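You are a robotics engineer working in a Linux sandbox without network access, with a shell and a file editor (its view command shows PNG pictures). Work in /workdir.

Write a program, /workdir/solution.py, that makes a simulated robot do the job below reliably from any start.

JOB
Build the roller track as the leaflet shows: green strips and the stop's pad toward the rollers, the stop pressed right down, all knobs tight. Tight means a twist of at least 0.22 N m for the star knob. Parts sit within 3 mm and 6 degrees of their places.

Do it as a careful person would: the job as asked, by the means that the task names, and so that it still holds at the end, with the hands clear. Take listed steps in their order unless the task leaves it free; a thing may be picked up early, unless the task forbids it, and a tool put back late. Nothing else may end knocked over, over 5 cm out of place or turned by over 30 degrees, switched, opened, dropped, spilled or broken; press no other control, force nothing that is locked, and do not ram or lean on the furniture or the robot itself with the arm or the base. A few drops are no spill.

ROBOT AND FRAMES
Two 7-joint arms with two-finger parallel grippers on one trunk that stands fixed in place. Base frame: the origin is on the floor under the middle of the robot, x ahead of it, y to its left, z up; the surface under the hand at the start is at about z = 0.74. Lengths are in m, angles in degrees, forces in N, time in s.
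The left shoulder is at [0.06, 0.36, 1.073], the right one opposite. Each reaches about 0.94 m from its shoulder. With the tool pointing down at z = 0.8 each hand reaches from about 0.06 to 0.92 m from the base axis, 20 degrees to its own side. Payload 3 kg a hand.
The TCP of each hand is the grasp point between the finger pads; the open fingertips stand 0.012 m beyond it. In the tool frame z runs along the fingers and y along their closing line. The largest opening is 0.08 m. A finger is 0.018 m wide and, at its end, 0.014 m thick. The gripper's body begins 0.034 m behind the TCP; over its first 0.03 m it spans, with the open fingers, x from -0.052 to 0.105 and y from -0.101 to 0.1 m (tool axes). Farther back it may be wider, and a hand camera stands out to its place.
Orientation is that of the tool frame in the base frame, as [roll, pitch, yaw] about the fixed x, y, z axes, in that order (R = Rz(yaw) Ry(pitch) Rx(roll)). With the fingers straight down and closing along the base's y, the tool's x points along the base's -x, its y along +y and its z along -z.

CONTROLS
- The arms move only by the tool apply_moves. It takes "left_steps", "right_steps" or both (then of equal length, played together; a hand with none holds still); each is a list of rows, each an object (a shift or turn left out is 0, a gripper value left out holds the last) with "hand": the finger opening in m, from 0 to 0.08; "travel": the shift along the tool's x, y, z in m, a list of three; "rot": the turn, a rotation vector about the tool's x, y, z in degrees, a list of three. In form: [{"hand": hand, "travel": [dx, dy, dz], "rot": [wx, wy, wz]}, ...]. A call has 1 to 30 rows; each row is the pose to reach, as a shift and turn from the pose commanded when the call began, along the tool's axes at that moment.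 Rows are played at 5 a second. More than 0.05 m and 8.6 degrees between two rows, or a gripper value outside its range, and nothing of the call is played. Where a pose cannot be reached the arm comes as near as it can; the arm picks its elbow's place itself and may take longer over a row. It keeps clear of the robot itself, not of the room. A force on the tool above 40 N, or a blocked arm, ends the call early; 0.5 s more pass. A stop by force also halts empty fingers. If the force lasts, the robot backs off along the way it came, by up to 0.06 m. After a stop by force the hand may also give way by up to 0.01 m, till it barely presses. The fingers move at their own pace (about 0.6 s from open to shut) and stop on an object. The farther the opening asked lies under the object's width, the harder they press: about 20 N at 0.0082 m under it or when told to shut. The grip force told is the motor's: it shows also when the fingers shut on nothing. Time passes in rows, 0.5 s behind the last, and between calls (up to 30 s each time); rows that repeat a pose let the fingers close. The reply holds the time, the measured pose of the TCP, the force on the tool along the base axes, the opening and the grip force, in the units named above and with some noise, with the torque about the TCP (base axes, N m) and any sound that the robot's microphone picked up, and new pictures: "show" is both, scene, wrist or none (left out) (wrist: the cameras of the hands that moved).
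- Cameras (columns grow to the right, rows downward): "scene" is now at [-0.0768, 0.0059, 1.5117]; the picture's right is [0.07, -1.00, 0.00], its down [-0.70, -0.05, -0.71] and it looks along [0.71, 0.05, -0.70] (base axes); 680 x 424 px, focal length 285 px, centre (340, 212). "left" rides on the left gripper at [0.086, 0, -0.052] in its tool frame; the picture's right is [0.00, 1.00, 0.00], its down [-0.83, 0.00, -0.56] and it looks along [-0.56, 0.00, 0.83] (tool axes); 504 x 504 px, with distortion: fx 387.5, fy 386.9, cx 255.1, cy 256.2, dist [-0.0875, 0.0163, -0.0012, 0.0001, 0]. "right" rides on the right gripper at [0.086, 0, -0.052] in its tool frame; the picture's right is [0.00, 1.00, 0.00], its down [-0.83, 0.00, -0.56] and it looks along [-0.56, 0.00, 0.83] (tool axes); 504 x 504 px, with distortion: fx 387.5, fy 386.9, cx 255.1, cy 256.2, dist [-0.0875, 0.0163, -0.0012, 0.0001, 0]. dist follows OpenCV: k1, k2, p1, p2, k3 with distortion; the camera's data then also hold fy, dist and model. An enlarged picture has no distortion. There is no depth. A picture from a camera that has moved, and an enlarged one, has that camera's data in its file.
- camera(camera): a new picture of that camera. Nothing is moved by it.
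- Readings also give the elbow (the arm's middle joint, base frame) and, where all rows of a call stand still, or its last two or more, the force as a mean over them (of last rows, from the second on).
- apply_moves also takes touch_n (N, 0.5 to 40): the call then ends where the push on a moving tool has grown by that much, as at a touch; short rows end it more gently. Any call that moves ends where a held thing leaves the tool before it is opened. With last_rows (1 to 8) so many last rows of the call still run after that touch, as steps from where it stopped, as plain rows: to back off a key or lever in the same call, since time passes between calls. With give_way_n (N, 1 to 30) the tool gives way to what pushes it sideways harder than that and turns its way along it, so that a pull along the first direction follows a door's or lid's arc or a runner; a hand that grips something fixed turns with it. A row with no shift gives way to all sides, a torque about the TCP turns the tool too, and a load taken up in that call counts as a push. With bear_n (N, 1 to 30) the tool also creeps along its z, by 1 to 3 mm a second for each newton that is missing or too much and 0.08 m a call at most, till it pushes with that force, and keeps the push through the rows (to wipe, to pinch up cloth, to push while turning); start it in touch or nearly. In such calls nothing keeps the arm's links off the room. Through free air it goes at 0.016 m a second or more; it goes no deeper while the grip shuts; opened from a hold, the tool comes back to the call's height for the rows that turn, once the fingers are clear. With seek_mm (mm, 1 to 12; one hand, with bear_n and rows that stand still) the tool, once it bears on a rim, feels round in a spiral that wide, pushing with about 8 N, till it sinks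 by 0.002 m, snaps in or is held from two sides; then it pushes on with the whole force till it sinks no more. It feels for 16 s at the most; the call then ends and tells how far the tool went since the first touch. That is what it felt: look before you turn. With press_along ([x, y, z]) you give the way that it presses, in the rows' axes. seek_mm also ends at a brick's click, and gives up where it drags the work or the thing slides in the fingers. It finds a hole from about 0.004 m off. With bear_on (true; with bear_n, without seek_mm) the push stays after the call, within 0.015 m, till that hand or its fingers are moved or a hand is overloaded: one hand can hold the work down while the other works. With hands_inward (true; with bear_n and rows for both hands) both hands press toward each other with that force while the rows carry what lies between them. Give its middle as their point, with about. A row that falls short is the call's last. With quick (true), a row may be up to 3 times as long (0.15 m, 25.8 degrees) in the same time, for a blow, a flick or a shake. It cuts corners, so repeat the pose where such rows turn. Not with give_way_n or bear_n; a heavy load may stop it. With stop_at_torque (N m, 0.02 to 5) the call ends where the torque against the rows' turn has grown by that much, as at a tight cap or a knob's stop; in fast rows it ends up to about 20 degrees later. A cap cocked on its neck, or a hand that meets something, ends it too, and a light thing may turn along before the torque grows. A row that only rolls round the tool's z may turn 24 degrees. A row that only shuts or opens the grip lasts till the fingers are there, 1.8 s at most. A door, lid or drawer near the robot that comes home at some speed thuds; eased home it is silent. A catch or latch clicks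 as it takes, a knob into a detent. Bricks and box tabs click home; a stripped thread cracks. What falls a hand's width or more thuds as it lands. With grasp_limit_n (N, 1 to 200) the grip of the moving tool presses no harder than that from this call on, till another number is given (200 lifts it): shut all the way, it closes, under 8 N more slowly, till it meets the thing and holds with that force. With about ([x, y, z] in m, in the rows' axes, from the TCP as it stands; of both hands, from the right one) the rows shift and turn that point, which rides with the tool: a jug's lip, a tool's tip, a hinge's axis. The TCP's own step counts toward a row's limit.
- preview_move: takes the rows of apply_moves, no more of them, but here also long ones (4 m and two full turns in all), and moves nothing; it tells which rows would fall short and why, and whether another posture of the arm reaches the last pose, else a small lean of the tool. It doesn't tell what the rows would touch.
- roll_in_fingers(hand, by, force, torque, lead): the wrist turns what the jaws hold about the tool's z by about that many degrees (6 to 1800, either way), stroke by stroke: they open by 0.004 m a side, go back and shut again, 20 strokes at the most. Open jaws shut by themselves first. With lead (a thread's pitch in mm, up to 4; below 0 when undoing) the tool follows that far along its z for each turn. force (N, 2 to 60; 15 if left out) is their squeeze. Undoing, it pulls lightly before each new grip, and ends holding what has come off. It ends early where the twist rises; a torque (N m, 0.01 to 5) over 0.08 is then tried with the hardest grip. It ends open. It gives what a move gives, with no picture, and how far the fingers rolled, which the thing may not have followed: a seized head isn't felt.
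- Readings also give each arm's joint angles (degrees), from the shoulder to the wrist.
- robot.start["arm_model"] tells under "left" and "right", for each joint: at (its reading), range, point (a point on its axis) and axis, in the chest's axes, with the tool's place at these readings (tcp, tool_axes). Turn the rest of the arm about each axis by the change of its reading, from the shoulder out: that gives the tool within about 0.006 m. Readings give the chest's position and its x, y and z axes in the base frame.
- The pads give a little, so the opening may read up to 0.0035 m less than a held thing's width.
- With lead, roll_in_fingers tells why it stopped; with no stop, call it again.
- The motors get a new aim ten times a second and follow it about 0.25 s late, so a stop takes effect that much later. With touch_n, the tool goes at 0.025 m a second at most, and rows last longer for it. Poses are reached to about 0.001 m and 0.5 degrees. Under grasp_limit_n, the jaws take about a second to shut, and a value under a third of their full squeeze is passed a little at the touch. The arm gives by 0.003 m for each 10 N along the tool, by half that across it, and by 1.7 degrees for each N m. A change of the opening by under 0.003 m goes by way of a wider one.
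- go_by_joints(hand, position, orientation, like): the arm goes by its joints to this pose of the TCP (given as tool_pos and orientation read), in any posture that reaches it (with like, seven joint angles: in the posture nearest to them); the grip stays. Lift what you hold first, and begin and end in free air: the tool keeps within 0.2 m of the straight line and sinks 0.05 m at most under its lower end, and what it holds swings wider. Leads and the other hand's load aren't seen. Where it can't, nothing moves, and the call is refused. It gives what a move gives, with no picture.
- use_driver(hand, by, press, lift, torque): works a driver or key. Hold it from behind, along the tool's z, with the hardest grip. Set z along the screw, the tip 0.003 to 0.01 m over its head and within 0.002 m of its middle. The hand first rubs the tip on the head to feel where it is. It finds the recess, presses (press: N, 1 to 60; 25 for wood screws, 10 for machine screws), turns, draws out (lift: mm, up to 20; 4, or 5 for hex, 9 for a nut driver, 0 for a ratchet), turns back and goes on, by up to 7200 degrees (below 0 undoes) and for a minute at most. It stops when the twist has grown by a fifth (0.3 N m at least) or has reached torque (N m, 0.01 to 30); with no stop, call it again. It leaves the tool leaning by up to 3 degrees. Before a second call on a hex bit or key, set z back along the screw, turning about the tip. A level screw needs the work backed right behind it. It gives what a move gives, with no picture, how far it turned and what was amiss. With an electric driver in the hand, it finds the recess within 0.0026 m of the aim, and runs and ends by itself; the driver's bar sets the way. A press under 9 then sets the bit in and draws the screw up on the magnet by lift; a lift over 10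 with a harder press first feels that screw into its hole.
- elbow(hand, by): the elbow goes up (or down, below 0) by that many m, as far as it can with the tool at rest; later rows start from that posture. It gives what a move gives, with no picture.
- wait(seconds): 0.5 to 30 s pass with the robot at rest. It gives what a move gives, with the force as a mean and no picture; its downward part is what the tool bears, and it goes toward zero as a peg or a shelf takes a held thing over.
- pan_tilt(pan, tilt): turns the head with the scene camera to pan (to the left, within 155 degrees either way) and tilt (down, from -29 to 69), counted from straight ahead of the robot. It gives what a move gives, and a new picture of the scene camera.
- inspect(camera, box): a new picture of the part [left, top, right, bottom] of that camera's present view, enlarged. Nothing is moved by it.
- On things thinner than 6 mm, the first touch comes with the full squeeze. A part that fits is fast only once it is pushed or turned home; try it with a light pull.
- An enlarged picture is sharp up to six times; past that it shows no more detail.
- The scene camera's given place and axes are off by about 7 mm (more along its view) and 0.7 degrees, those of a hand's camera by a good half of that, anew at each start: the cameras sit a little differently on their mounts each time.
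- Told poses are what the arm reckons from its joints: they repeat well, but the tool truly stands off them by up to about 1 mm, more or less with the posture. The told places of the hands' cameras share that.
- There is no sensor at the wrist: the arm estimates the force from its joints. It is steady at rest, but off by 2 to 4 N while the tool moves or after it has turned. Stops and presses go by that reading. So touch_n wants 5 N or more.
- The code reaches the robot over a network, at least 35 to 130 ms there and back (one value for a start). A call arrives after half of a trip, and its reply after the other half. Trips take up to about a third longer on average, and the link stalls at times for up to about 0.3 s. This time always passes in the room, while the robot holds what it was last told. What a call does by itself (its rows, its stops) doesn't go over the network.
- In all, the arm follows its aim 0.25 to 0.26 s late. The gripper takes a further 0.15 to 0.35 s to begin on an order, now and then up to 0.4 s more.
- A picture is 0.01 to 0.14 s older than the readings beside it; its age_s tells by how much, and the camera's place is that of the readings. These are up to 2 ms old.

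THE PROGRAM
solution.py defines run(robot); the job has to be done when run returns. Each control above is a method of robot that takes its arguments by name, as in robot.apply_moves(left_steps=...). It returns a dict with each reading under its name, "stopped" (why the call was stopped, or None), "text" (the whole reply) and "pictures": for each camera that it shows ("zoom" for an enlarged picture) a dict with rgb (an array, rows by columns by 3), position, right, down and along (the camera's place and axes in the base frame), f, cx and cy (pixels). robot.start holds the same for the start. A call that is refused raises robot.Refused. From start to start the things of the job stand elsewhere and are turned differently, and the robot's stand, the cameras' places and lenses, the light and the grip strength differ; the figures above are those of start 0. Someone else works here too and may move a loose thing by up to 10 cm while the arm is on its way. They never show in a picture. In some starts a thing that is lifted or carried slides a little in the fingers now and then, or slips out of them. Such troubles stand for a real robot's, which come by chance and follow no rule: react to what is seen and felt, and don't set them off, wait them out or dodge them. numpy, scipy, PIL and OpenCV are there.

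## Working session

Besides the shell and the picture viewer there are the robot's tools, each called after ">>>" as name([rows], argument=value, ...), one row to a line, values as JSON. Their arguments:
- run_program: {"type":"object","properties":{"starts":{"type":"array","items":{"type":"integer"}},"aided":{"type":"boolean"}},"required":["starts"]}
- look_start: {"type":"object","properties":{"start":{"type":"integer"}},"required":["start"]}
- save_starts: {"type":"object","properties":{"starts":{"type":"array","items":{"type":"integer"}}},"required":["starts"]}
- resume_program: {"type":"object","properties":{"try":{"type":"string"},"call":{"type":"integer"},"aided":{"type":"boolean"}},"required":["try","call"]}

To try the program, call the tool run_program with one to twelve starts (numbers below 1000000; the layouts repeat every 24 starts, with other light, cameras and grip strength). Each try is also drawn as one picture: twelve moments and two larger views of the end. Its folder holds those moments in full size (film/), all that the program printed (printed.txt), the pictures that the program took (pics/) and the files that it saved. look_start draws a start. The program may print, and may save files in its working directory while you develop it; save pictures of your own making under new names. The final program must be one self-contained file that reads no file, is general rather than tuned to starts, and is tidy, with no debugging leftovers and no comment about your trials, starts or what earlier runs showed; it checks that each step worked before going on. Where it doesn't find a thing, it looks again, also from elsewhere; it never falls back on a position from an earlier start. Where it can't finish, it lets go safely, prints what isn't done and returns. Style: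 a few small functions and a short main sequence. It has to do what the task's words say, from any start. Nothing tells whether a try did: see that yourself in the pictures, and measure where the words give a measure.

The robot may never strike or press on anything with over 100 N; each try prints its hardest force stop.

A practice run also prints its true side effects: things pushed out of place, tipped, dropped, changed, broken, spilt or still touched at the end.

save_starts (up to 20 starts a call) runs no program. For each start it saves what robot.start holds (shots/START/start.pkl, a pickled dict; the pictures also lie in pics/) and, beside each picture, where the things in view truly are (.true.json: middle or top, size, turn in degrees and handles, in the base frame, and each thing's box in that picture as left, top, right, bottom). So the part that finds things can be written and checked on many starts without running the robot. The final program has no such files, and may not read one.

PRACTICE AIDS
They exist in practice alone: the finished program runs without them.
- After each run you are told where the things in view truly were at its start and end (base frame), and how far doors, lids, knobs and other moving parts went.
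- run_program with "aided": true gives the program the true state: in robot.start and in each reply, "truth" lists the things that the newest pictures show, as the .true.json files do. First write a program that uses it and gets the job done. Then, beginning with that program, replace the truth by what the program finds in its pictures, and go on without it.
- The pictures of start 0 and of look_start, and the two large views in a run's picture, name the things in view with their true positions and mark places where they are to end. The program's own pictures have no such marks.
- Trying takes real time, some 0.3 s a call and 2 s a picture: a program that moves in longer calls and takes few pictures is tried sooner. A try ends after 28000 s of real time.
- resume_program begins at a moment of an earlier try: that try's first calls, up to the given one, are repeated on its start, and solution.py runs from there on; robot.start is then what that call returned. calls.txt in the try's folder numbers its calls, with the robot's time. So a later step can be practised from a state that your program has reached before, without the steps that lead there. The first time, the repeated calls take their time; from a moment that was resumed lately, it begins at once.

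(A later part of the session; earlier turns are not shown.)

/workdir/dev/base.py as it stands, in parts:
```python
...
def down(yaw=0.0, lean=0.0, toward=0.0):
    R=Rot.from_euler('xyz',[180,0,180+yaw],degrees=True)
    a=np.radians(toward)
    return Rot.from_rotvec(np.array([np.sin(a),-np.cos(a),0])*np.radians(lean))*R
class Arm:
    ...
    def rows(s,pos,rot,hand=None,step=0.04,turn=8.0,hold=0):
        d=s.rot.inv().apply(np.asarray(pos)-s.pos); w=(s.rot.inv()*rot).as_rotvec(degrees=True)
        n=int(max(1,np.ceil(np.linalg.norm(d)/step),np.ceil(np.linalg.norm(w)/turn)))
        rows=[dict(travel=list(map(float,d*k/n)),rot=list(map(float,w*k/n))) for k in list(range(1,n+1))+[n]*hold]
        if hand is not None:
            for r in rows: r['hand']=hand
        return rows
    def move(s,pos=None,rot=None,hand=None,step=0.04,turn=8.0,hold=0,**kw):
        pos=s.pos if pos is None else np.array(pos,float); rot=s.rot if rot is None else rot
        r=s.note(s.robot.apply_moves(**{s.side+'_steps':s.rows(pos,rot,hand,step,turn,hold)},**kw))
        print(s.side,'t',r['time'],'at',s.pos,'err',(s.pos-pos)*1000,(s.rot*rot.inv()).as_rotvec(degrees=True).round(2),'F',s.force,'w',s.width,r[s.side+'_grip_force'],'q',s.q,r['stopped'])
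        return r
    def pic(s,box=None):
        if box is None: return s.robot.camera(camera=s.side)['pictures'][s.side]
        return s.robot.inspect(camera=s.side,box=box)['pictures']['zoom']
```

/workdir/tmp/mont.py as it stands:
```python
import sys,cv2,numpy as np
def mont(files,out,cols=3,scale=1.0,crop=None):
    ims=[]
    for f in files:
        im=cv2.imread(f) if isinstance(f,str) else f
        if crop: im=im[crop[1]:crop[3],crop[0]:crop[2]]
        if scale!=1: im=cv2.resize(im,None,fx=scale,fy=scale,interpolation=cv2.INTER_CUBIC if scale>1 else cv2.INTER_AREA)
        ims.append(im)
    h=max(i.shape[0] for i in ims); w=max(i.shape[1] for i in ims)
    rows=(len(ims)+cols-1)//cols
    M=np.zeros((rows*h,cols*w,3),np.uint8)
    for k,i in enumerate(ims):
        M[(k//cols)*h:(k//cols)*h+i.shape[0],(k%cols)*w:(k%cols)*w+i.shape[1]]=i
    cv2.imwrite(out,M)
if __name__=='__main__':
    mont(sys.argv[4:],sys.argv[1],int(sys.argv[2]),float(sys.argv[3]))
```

View /workdir/tmp/a.png

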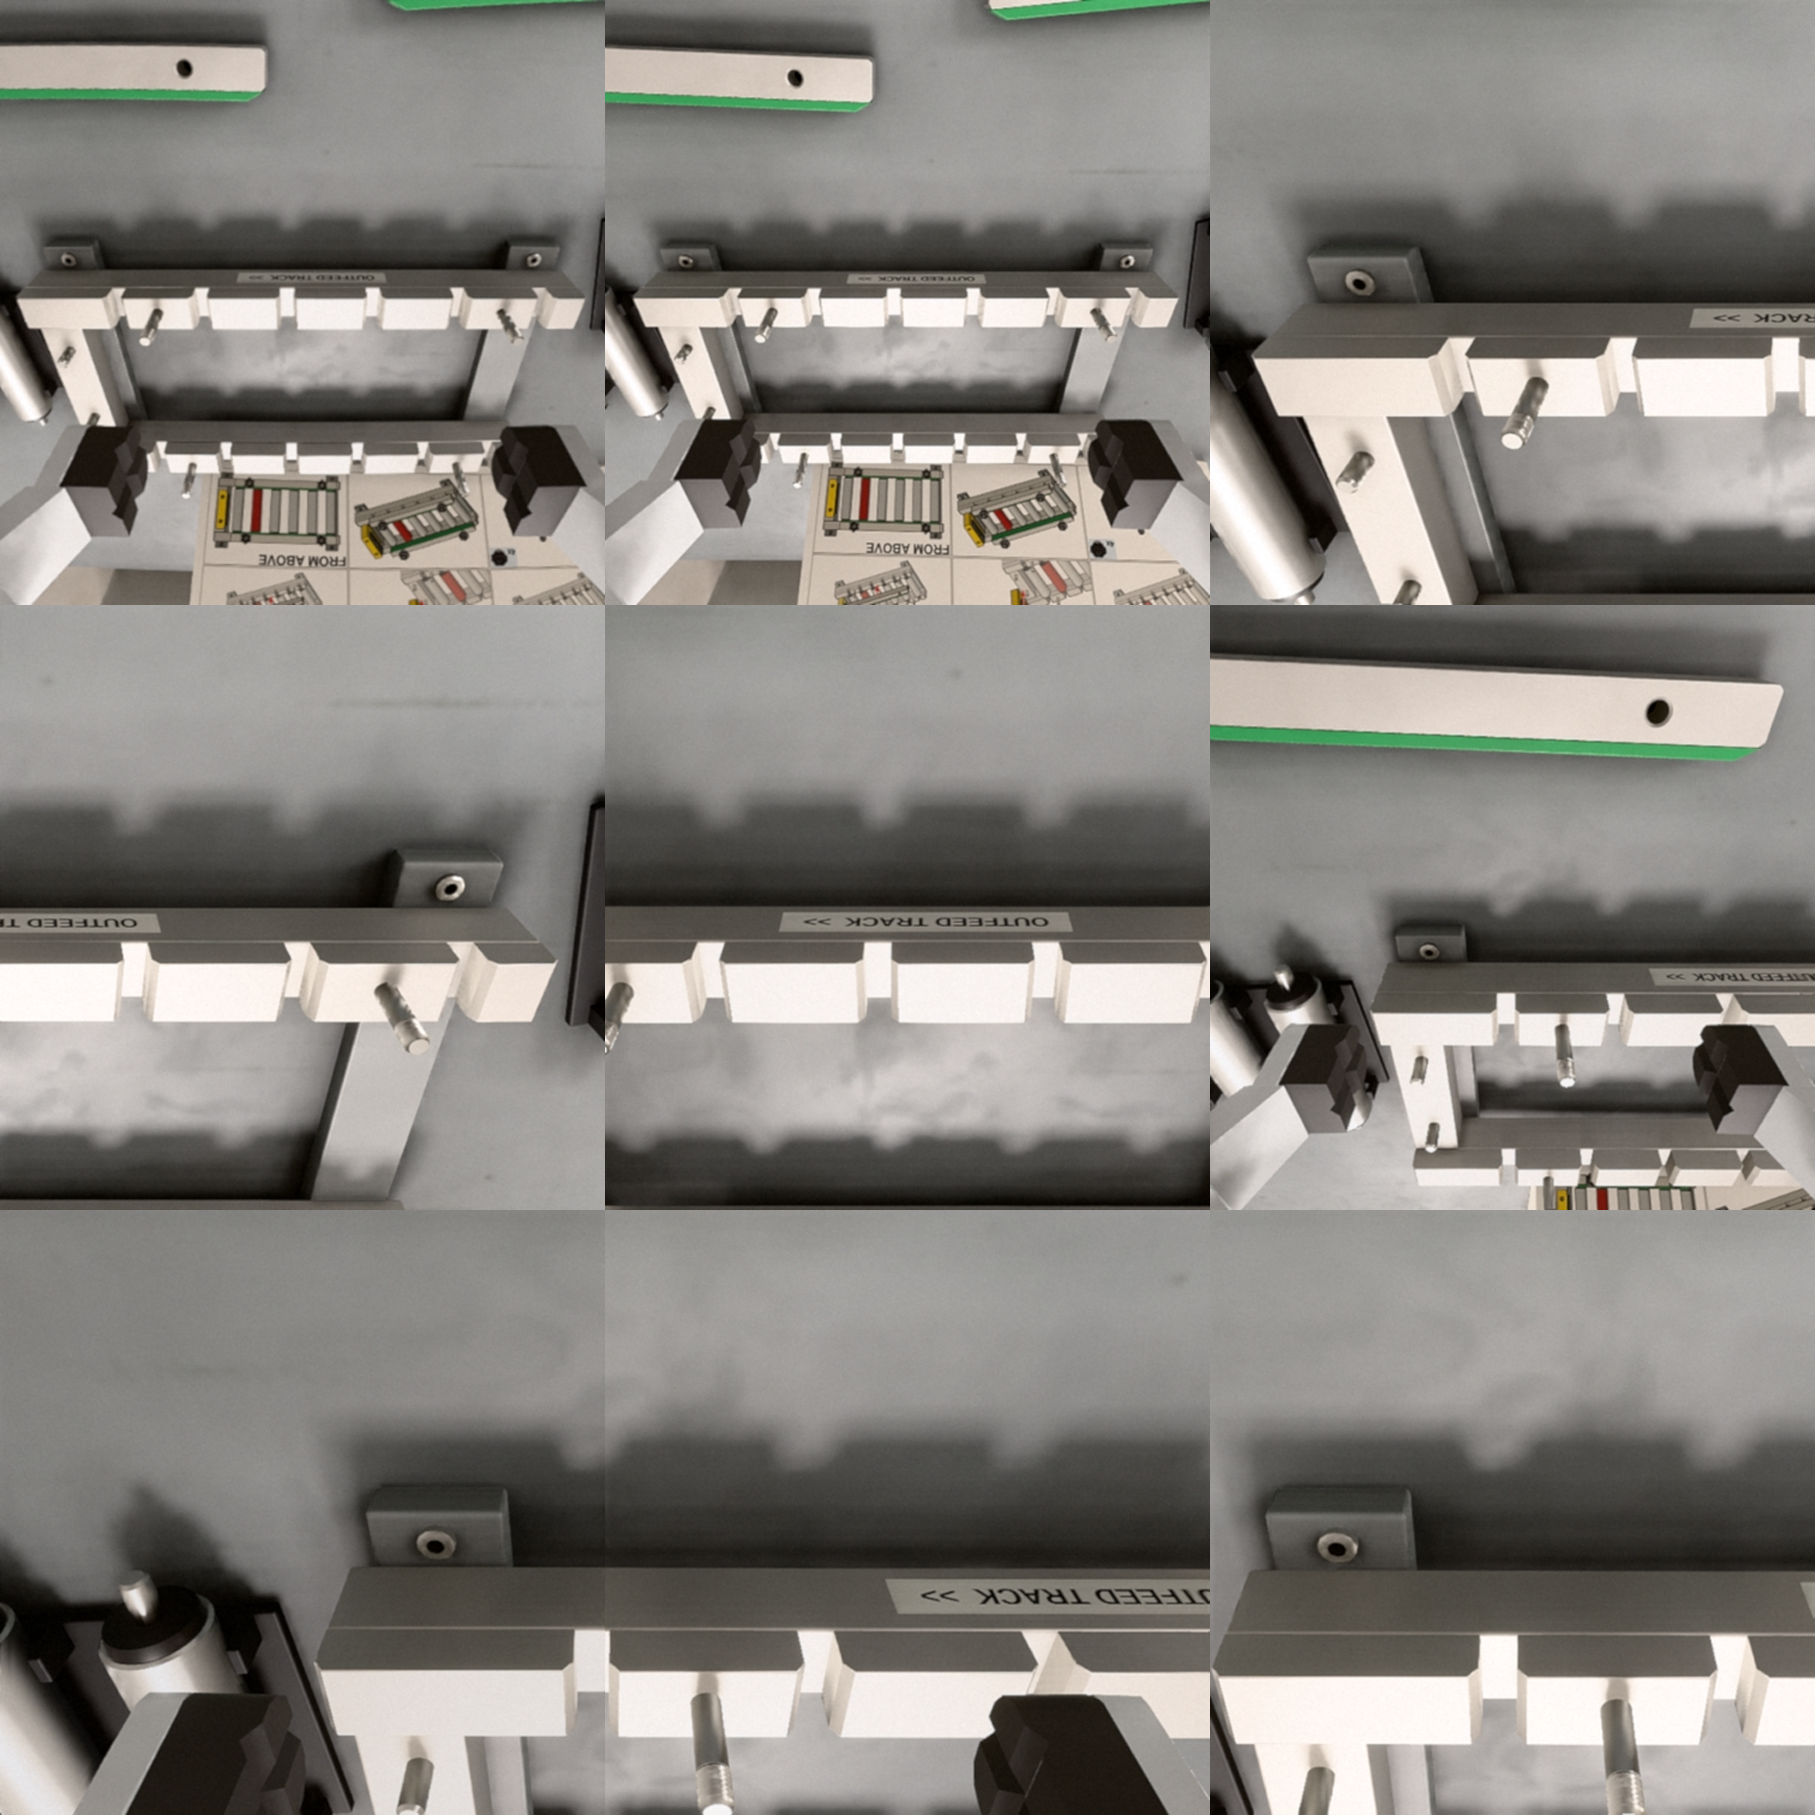

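View /workdir/tmp/b.png

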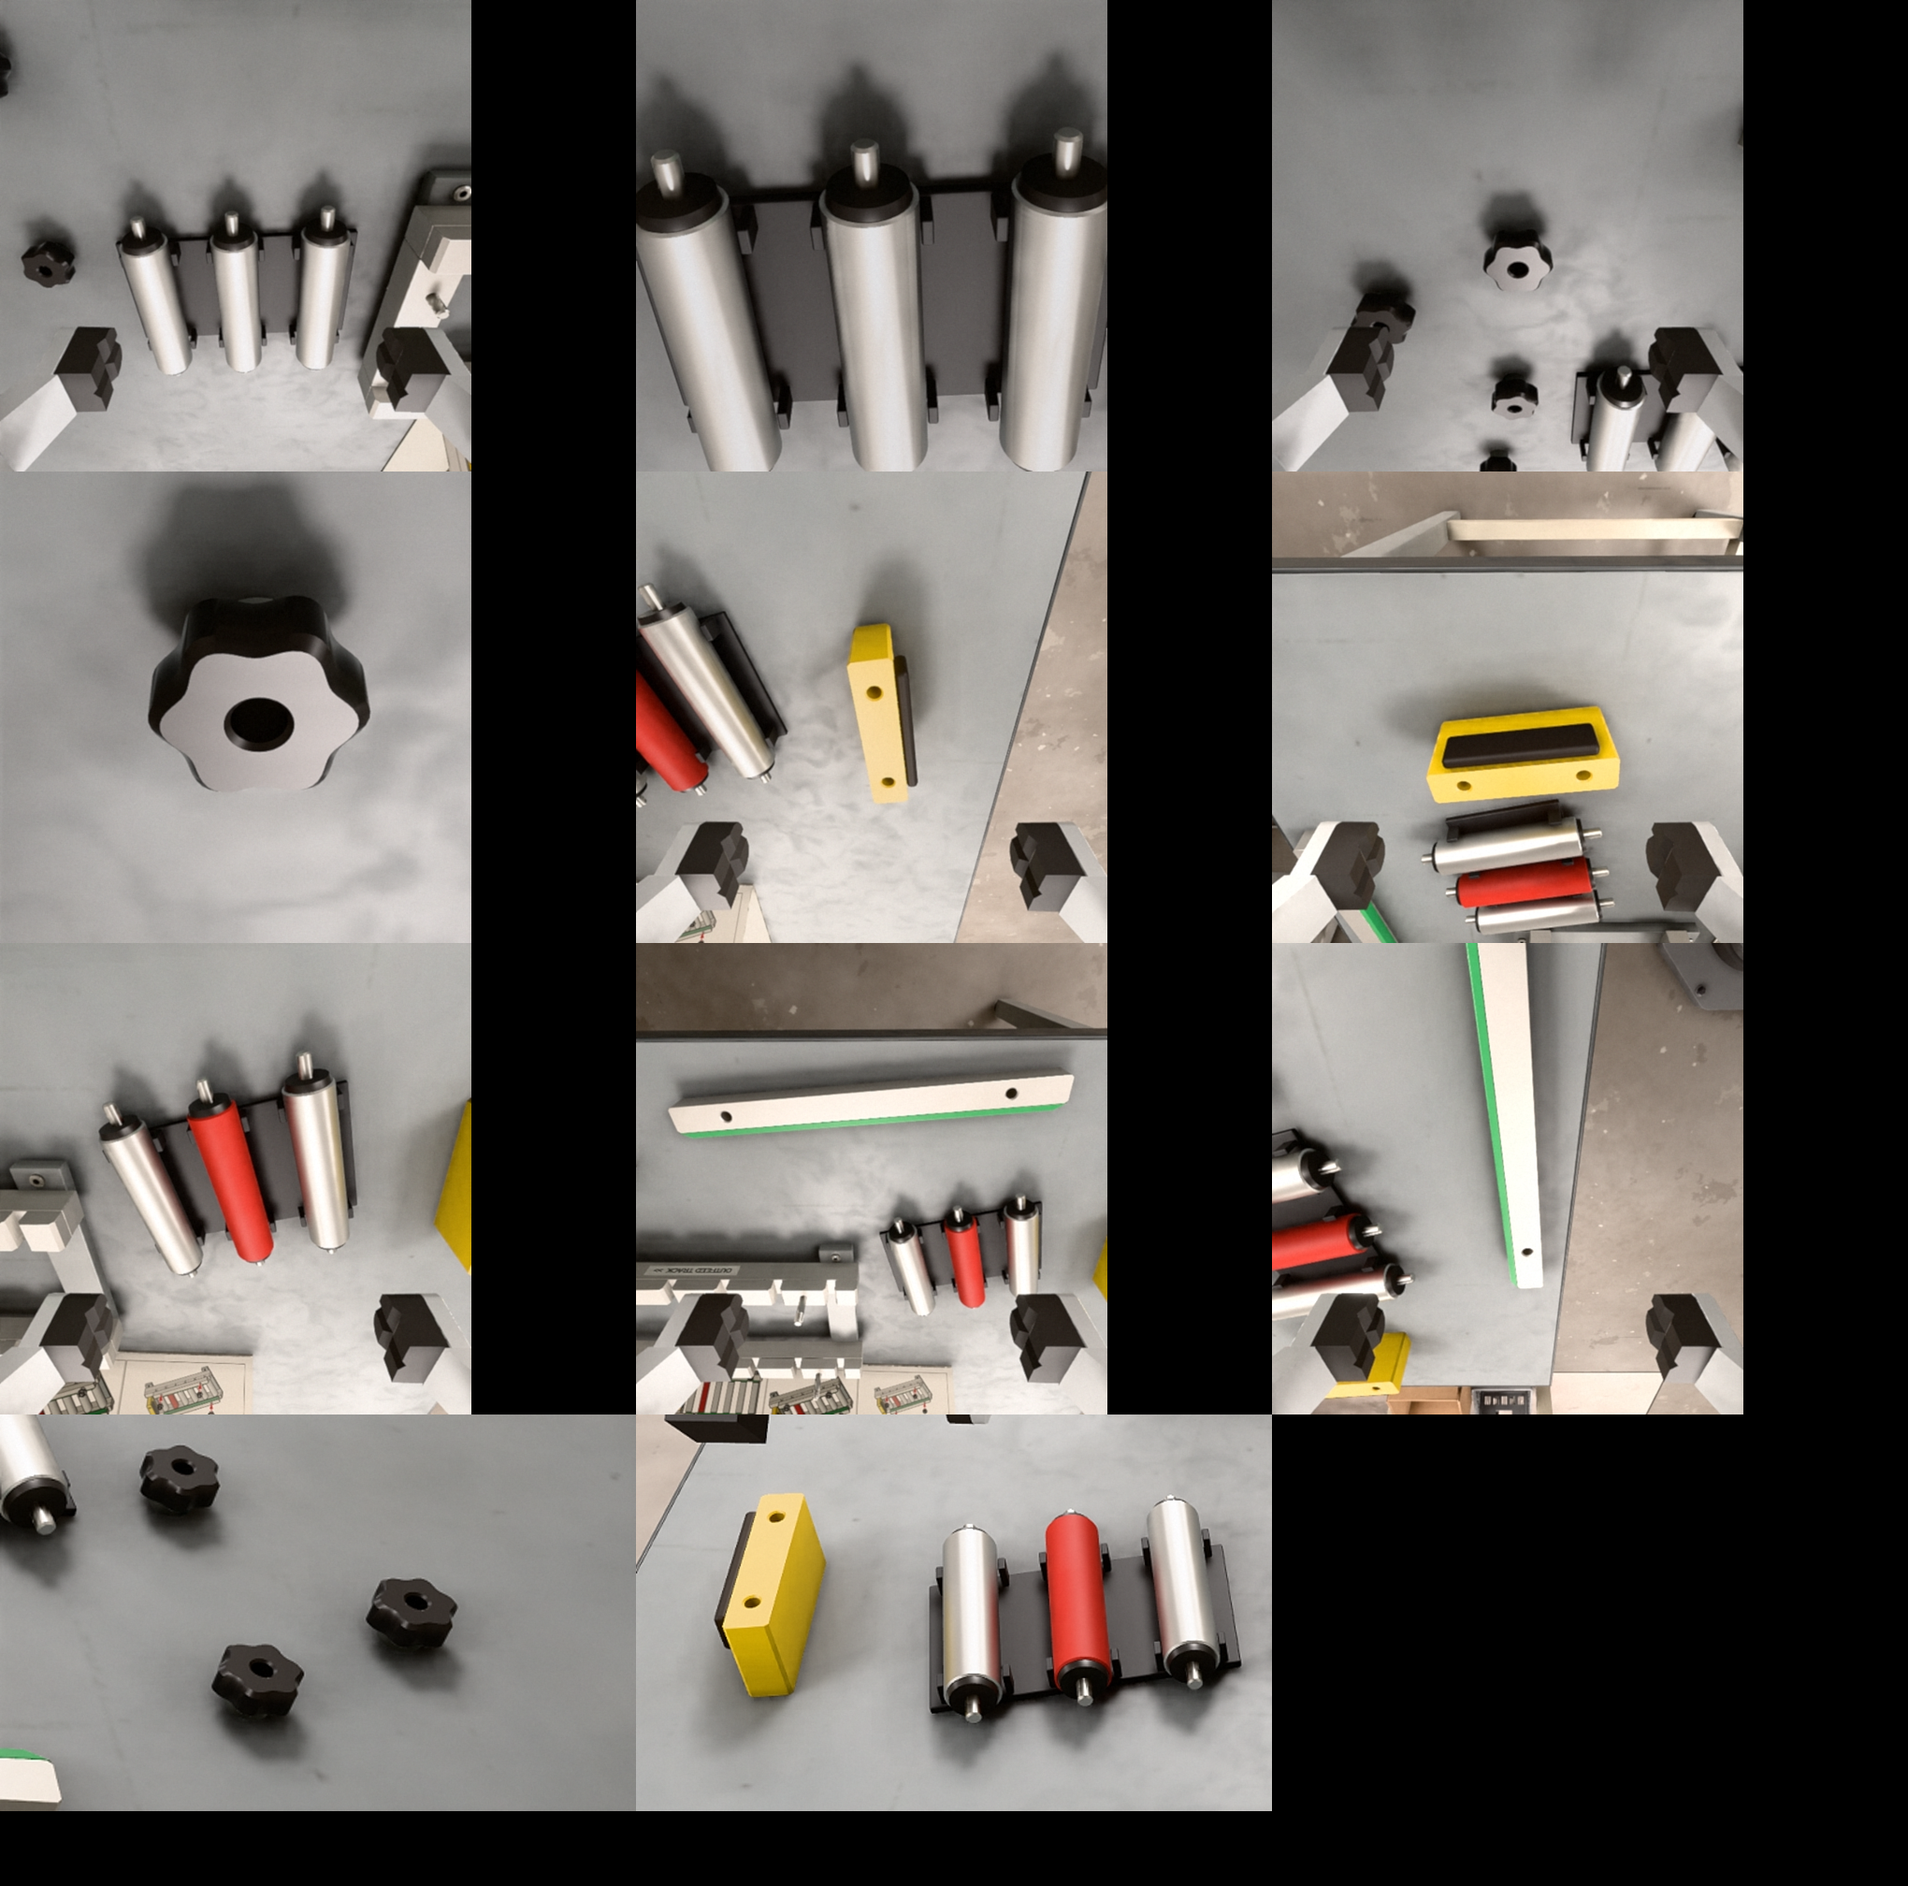

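```bash
cd /workdir; cat > dev/util.py <<'E'
import json,cv2,numpy as np,glob,os,sys
sys.path.insert(0,'/workdir/tmp')
from mont import mont
np.set_printoptions(precision=4,suppress=True,linewidth=200)
def load(f):
    f=f.replace('.png','')
    d=json.load(open(f+'.json'))
    for k in ('position','right','down','along','dist'):
        if k in d: d[k]=np.array(d[k],float)
    d['rgb']=cv2.imread(f+'.png')[:,:,::-1].copy()
    return d
def ray(p,u,v):
    d=p['along']+p['right']*(u-p['cx'])/p['f']+p['down']*(v-p['cy'])/p.get('fy',p['f'])
    return d/np.linalg.norm(d)
def onz(p,u,v,z):
    d=ray(p,u,v); return p['position']+d*(z-p['position'][2])/d[2]
def tri(obs):
    A=np.zeros((3,3));b=np.zeros(3)
    for p,u,v in obs:
        d=ray(p,u,v);M=np.eye(3)-np.outer(d,d);A+=M;b+=M@p['position']
    return np.linalg.solve(A,b)
def proj(p,X):
    d=np.asarray(X)-p['position']; z=d@p['along']
    return np.stack([p['cx']+p['f']*(d@p['right'])/z,p['cy']+p.get('fy',p['f'])*(d@p['down'])/z],-1)
E
cat runs/004_start0/pics/003_right.json; echo; cat runs/004_start0/pics/004_zoom.json; echo;  cat runs/004_start0/pics/005_zoom.json; echo; ls runs/004_start0/pics | head -20
python3 -c "
import sys; sys.path.insert(0,'dev')
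from util import *
P='runs/004_start0/pics/'
a=load(P+'004_zoom'); b=load(P+'010_zoom'); s=load('runs/003_start0/pics/006_zoom')
A=lambda x,y:(a,(x-605)/1.2,y/1.2); B=lambda x,y:(b,(x-1210)/1.2,(y-605)/1.2); S=lambda x,y:(s,(x-952)/1.4,(y-1188)/1.4)
print('stud near right',tri([A(762,338),B(1567,1081)]),tri([A(762,338),B(1567,1081),S(1631,1493)]))
print('stud far right',tri([A(798,485),S(1614,1296)]))
print('stud near left',tri([A(1112,337),S(1158,1482)]))
print('corner near right',tri([A(633,298),B(1372,1013)]))
print('corner far right',tri([B(1413,1166),S(1789,1354)]))
print('pin',tri([A(680,360),B(1416,1080)]))
print('bolt',tri([A(685,261),B(1429,951)]))
for n,o in dict(nr=A(633,298),nl=A(1178,298),nr_in=A(646,326),nl_in=A(1167,326),fr=B(1413,1166),fr_out=B(1418,1184),nr2=B(1372,1013)).items(): print(n,onz(*o,0.79))
z=load('runs/003_start0/pics/001_zoom')
print('leaflet foot',onz(z,128/1.4,535/1.4,0.74),onz(z,760/1.4,545/1.4,0.74))
"

```

```text
{"position": [0.5736, 0.0006, 1.0311], "right": [0.0014, 1.0, 0.0012], "down": [0.8269, -0.0018, 0.5623], "along": [0.5623, 0.0002, -0.8269], "f": 387.5, "cx": 255.1, "cy": 256.2, "fy": 386.9, "dist": [-0.0875, 0.0163, -0.0012, 0.0001, 0], "model": "radial", "age_s": 0.05}
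{"position": [0.5736, 0.0006, 1.0311], "right": [0.0014, 1.0, 0.0012], "down": [0.8269, -0.0018, 0.5623], "along": [0.5623, 0.0002, -0.8269], "f": 359.4, "cx": 255.2, "cy": 255.4, "age_s": 0.036}
{"position": [0.5736, 0.0005, 1.0311], "right": [0.0014, 1.0, 0.0011], "down": [0.8269, -0.0018, 0.5623], "along": [0.5623, 0.0001, -0.8269], "f": 735.9, "cx": 509.9, "cy": 312.4, "age_s": 0.032}
000_left.json
000_left.png
000_right.json
000_right.png
000_scene.json
000_scene.png
003_right.json
003_right.png
004_zoom.json
004_zoom.png
005_zoom.json
005_zoom.png
006_zoom.json
006_zoom.png
007_zoom.json
007_zoom.png
010_zoom.json
010_zoom.png
011_zoom.json
011_zoom.png
stud near right [ 0.7475 -0.0963  0.8127] [ 0.7466 -0.1012  0.8104]
stud far right [ 0.9569 -0.1132  0.7732]
stud near left [0.7287 0.1164 0.8236]
corner near right [ 0.7345 -0.1898  0.7844]
corner far right [ 0.8956 -0.198   0.7796]
pin [ 0.7928 -0.1766  0.7816]
bolt [ 0.7254 -0.1671  0.7481]
nr [ 0.7303 -0.1848  0.79  ]
nl [0.7311 0.1788 0.79  ]
nr_in [ 0.7536 -0.1842  0.79  ]
nl_in [0.7544 0.1792 0.79  ]
fr [ 0.8751 -0.188   0.79  ]
fr_out [ 0.9004 -0.188   0.79  ]
nr2 [ 0.7291 -0.1877  0.79  ]
leaflet foot [0.944  0.2997 0.74  ] [ 0.9608 -0.1057  0.74  ]
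```

```bash
cd /workdir; cat dev/base.py > solution.py; cat >> solution.py <<'E'
def aim(target,dist,rot):
    # TCP position that puts the target on the camera's axis
    cam=np.array(target)-dist*rot.apply([-0.5623,0,0.8269])
    return cam-rot.apply([0.086,0,-0.052])
def run(robot):
    L,R=Arm(robot,'left'),Arm(robot,'right')
    for p,rot in (([0.885,-0.10,0.83],down(0)),([0.885,-0.10,0.83],down(17)),([0.885,-0.10,0.83],down(17,20,17)),([0.86,-0.36,0.83],down(0)),([0.875,-0.36,0.83],down(0))):
        r=robot.preview_move(right_steps=R.rows(p,rot)); print(r)
    robot.inspect(camera='scene',box=[305,160,420,225])
    for A,s in ((R,-1),(L,1)):
        for tgt,dist,yaw,lean in (([0.79,0,0.785],0.32,0,-10),([0.78,s*0.03,0.785],0.28,-45*s,0),([0.78,s*0.05,0.785],0.26,-90*s,0),([0.78,s*0.10,0.785],0.26,40*s,0),([0.76,s*0.11,0.785],0.19,-10*s,0),([0.86,s*0.11,0.785],0.19,-15*s,10)):
            rot=down(yaw,lean,yaw)
            A.move(aim(tgt,dist,rot),rot,hold=2)
            A.pic(); A.pic([0,0,504,504]); A.pic([126,126,378,378])
        A.move([0.55,s*0.35,1.05],down(0))
    robot.inspect(camera='scene',box=[455,195,515,240])
    rot=down(0,45,0)
    R.move(aim([0.66,-0.434,0.751],0.26,rot),rot,hold=2); R.pic([210,210,300,300])
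    R.move([0.55,-0.35,1.05],down(0),hand=0.03,hold=2); R.pic([126,252,378,504])
    robot.inspect(camera='scene',box=[460,130,540,190])
    R.move(hand=0.0,hold=4); R.pic([126,252,378,504])
E
```

```text
(no output)
```

>>> run_program(starts=[0])

```text
start 0: the program ran to its end; ended at 53 s after 64 calls; force stops 0; side effects: none; picture: runs/005_start0/film.png
truly, at the start (base frame, m): steel roller middle [0.714, 0.352, 0.76], turned -75.0 degrees; steel roller middle [0.743, 0.24, 0.76], turned -75.0 degrees; steel roller middle [0.813, -0.245, 0.76], turned -86.0 degrees; steel roller middle [0.817, -0.303, 0.76], turned -86.0 degrees; brake roller middle [0.729, 0.296, 0.76], turned -75.0 degrees; steel roller middle [0.82, -0.361, 0.76], turned -86.0 degrees; guide rail middle [0.554, 0.192, 0.75], turned -85.0 degrees; guide rail middle [0.606, -0.182, 0.75], turned -92.0 degrees; star knob middle [0.702, -0.508, 0.751], turned -118.0 degrees; star knob middle [0.66, -0.434, 0.751], turned -118.0 degrees; star knob middle [0.783, -0.434, 0.751], turned -103.0 degrees; star knob middle [0.901, -0.448, 0.751], turned -125.0 degrees; end stop middle [0.723, 0.467, 0.766], turned -83.0 degrees; roller cradle middle [0.729, 0.296, 0.749], turned -75.0 degrees; roller cradle middle [0.817, -0.303, 0.749], turned -86.0 degrees
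truly, at the end (base frame, m): steel roller middle [0.714, 0.352, 0.76], turned -75.0 degrees; steel roller middle [0.743, 0.24, 0.76], turned -75.0 degrees; steel roller middle [0.813, -0.245, 0.76], turned -86.0 degrees; steel roller middle [0.817, -0.303, 0.76], turned -86.0 degrees; brake roller middle [0.729, 0.296, 0.76], turned -75.0 degrees; steel roller middle [0.82, -0.361, 0.76], turned -86.0 degrees; guide rail middle [0.554, 0.192, 0.75], turned -85.0 degrees; guide rail middle [0.606, -0.182, 0.75], turned -92.0 degrees; star knob middle [0.702, -0.508, 0.751], turned -118.0 degrees; star knob middle [0.66, -0.434, 0.751], turned -118.0 degrees; star knob middle [0.783, -0.434, 0.751], turned -103.0 degrees; star knob middle [0.901, -0.448, 0.751], turned -125.0 degrees; end stop middle [0.723, 0.467, 0.766], turned -83.0 degrees; roller cradle middle [0.729, 0.296, 0.749], turned -75.0 degrees; roller cradle middle [0.817, -0.303, 0.749], turned -86.0 degrees
5 at [ 0.7808 -0.1105  0.9481] err [ 0.8   -0.302  0.106] [-0.1 -0.3  0. ] F [-1.4  2.   1.8] w 0.0801 0.1 q [8.4, 48.5, 17.0, 65.3, -13.9, 67.9, -64.8] None
right t 13.2 at [ 0.7342 -0.0611  0.948 ] err [0.3143 0.2055 0.006 ] [-0.   0.   0.1] F [ 1.5 -0.8 -1.3] w 0.0801 0.0 q [26.4, 41.2, -3.4, 76.0, 2.5, 62.9, 62.6] None
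right t 16.1 at [ 0.7388 -0.1135  0.8901] err [-0.6796  0.1183 -0.011 ] [-0.21  0.06 -0.2 ] F [ 1.1  0.6 -0.1] w 0.0801 0.0 q [16.6, 42.3, 4.4, 83.1, -3.9, 54.9, 12.3] None
right t 18.1 at [ 0.8224 -0.1202  0.885 ] err [-0.1484 -0.1649  0.1042] [-0.05  0.19  0.2 ] F [-0.7  0.7 -0.9] w 0.0801 0.1 q [14.6, 53.7, 4.5, 66.2, -5.2, 50.4, 4.8] None
right t 21.0 at [ 0.5488 -0.3498  1.0475] err [-1.2  0.2 -2.5] [ 0.5 -0.4  0.2] F [ 0.7  1.1 -1. ] w 0.0801 0.1 q [1.9, -8.7, -0.8, 132.2, 0.4, 56.0, 0.7] None
left t 24.2 at [0.7299 0.0066 1.0107] err [-4.5101  6.6     0.0102] [ 0.  -0.5  0.1] F [ 2.  -0.5  1.2] w 0.0801 0.1 q [24.3, 67.1, 10.8, 19.4, -5.4, 102.2, 28.7] None
left t 27.0 at [0.7293 0.0811 0.9645] err [-0.1815  0.5815 -0.032 ] [0.07 0.07 0.1 ] F [-1.5 -0.9 -1. ] w 0.0801 0.2 q [12.0, 38.4, 14.4, 79.3, -10.0, 63.6, -17.0] None
left t 29.7 at [0.7803 0.1099 0.9475] err [ 0.3   -0.298 -0.494] [-0.1  0.3 -0.1] F [-1.3 -1.3 -0.6] w 0.0801 0.0 q [6.7, 49.3, 20.1, 64.5, -16.0, 69.0, -64.1] None
left t 34.5 at [0.7347 0.0609 0.9484] err [ 0.8143 -0.4055  0.406 ] [ 0.06 -0.08 -0.1 ] F [ 0.   2.3 -0.5] w 0.0801 0.0 q [24.5, 41.2, -0.8, 75.9, 0.4, 62.9, 63.6] None
left t 37.3 at [0.7392 0.1139 0.8903] err [-0.2796  0.2817  0.189 ] [ 0.2  -0.03  0.2 ] F [-0.9  1.4  0.9] w 0.0801 0.1 q [14.6, 42.4, 6.9, 83.1, -6.0, 54.9, 13.3] None
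left t 39.3 at [0.8221 0.1194 0.8844] err [-0.4484 -0.6351 -0.4958] [-0.16  0.15 -0.13] F [-1.4  1.2  1.1] w 0.0801 0.2 q [13.1, 53.7, 6.9, 66.6, -7.3, 50.1, 5.8] None
left t 42.4 at [0.5495 0.3509 1.0483] err [-0.5  0.9 -1.7] [-0.3 -0.5 -0.3] F [2.2 0.1 0.9] w 0.0801 0.2 q [-1.1, -8.7, 2.0, 132.2, 0.7, 56.0, 0.2] None
right t 47.4 at [ 0.5014 -0.4353  0.8253] err [-0.7794 -1.3     1.6123] [-0.43  0.4  -0.22] F [ 0.6  0.9 -0.9] w 0.0801 0.1 q [-103.0, -49.8, 109.4, 153.1, 148.4, 45.8, -113.3] None
right t 50.0 at [ 0.5499 -0.3504  1.0504] err [-0.1 -0.4  0.4] [ 0.2 -0.1 -0.2] F [-0.2  0.1 -1.5] w 0.0301 0.0 q [-83.7, -43.0, 74.1, 128.5, 43.8, 71.9, -31.3] None
right t 52.5 at [ 0.5499 -0.3502  1.0504] err [0.  0.2 0. ] [-0.  -0.1  0.1] F [ 0.1  0.5 -1.2] w 0.0 15.1 q [-83.7, -42.9, 74.1, 128.5, 43.8, 71.9, -31.4] None
```

```bash
cd /workdir; head -9 runs/005_start0/printed.txt; P=runs/005_start0/pics; ls $P/*.png | xargs -n1 basename | tr '\n' ' '; python3 tmp/mont.py tmp/a.png 4 1 $(ls $P/*.png | grep -v 000_ | grep -v zoom); python3 tmp/mont.py tmp/b.png 3 1.0 $(ls $P/*.png | tail -n 5)
```

```text
{'stopped': None, 'text': 'right hand would fall short: row 9, 10, 11 (row 9: the arm is stretched; short by 0.005 m and 0.0 degrees; no clear posture reaches the last pose from here)', 'right hand would fall short': 'row 9, 10, 11 (row 9: the arm is stretched; short by 0.005 m and 0.0 degrees; no clear posture reaches the last pose from here)', 'pictures': {}}
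{'stopped': None, 'text': 'right hand would fall short: row 9, 10, 11 (row 9: the arm is stretched; short by 0.004 m and 0.0 degrees; no clear posture reaches the last pose from here)', 'right hand would fall short': 'row 9, 10, 11 (row 9: the arm is stretched; short by 0.004 m and 0.0 degrees; no clear posture reaches the last pose from here)', 'pictures': {}}
{'stopped': None, 'text': 'every row is in reach', 'every row is in reach': '', 'pictures': {}}
{'stopped': None, 'text': 'every row is in reach', 'every row is in reach': '', 'pictures': {}}
{'stopped': None, 'text': 'right hand would fall short: row 10 (row 10: the arm is stretched; short by 0.011 m and 0.0 degrees; no clear posture reaches the last pose from here; it does with the tool turned by [21.0, -21.0, 0.0] degrees about the base axes)', 'right hand would fall short': 'row 10 (row 10: the arm is stretched; short by 0.011 m and 0.0 degrees; no clear posture reaches the last pose from here; it does with the tool turned by [21.0, -21.0, 0.0] degrees about the base axes)', 'pictures': {}}
right t 3.2 at [ 0.7307 -0.0068  1.0126] err [-3.7101 -6.8     1.9102] [-0.  -0.3  0. ] F [-1.2  1.3 -0.6] w 0.0801 0.0 q [24.3, 63.2, 8.1, 26.1, -2.6, 99.5, 28.2] None
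right t 5.9 at [ 0.7288 -0.0806  0.9648] err [-0.6815 -0.0815  0.268 ] [0.21 0.21 0.  ] F [ 0.7  1.3 -0.1] w 0.0801 0.1 q [14.2, 38.0, 11.3, 79.5, -7.5, 63.3, -18.5] None
right t 8.5 at [ 0.7808 -0.1105  0.9481] err [ 0.8   -0.302  0.106] [-0.1 -0.3  0. ] F [-1.4  2.   1.8] w 0.0801 0.1 q [8.4, 48.5, 17.0, 65.3, -13.9, 67.9, -64.8] None
right t 13.2 at [ 0.7342 -0.0611  0.948 ] err [0.3143 0.2055 0.006 ] [-0.   0.   0.1] F [ 1.5 -0.8 -1.3] w 0.0801 0.0 q [26.4, 41.2, -3.4, 76.0, 2.5, 62.9, 62.6] None
000_left.png 000_right.png 000_scene.png 006_zoom.png 008_right.png 009_zoom.png 010_zoom.png 013_right.png 014_zoom.png 015_zoom.png 017_right.png 018_zoom.png 019_zoom.png 022_right.png 023_zoom.png 024_zoom.png 026_right.png 027_zoom.png 028_zoom.png 030_right.png 031_zoom.png 033_zoom.png 037_left.png 038_zoom.png 039_zoom.png 041_left.png 042_zoom.png 043_zoom.png 046_left.png 047_zoom.png 048_zoom.png 050_left.png 051_zoom.png 053_zoom.png 055_left.png 056_zoom.png 057_zoom.png 059_left.png 060_zoom.png 061_zoom.png 064_zoom.png 067_zoom.png 069_zoom.png 070_zoom.png 073_zoom.png 
```

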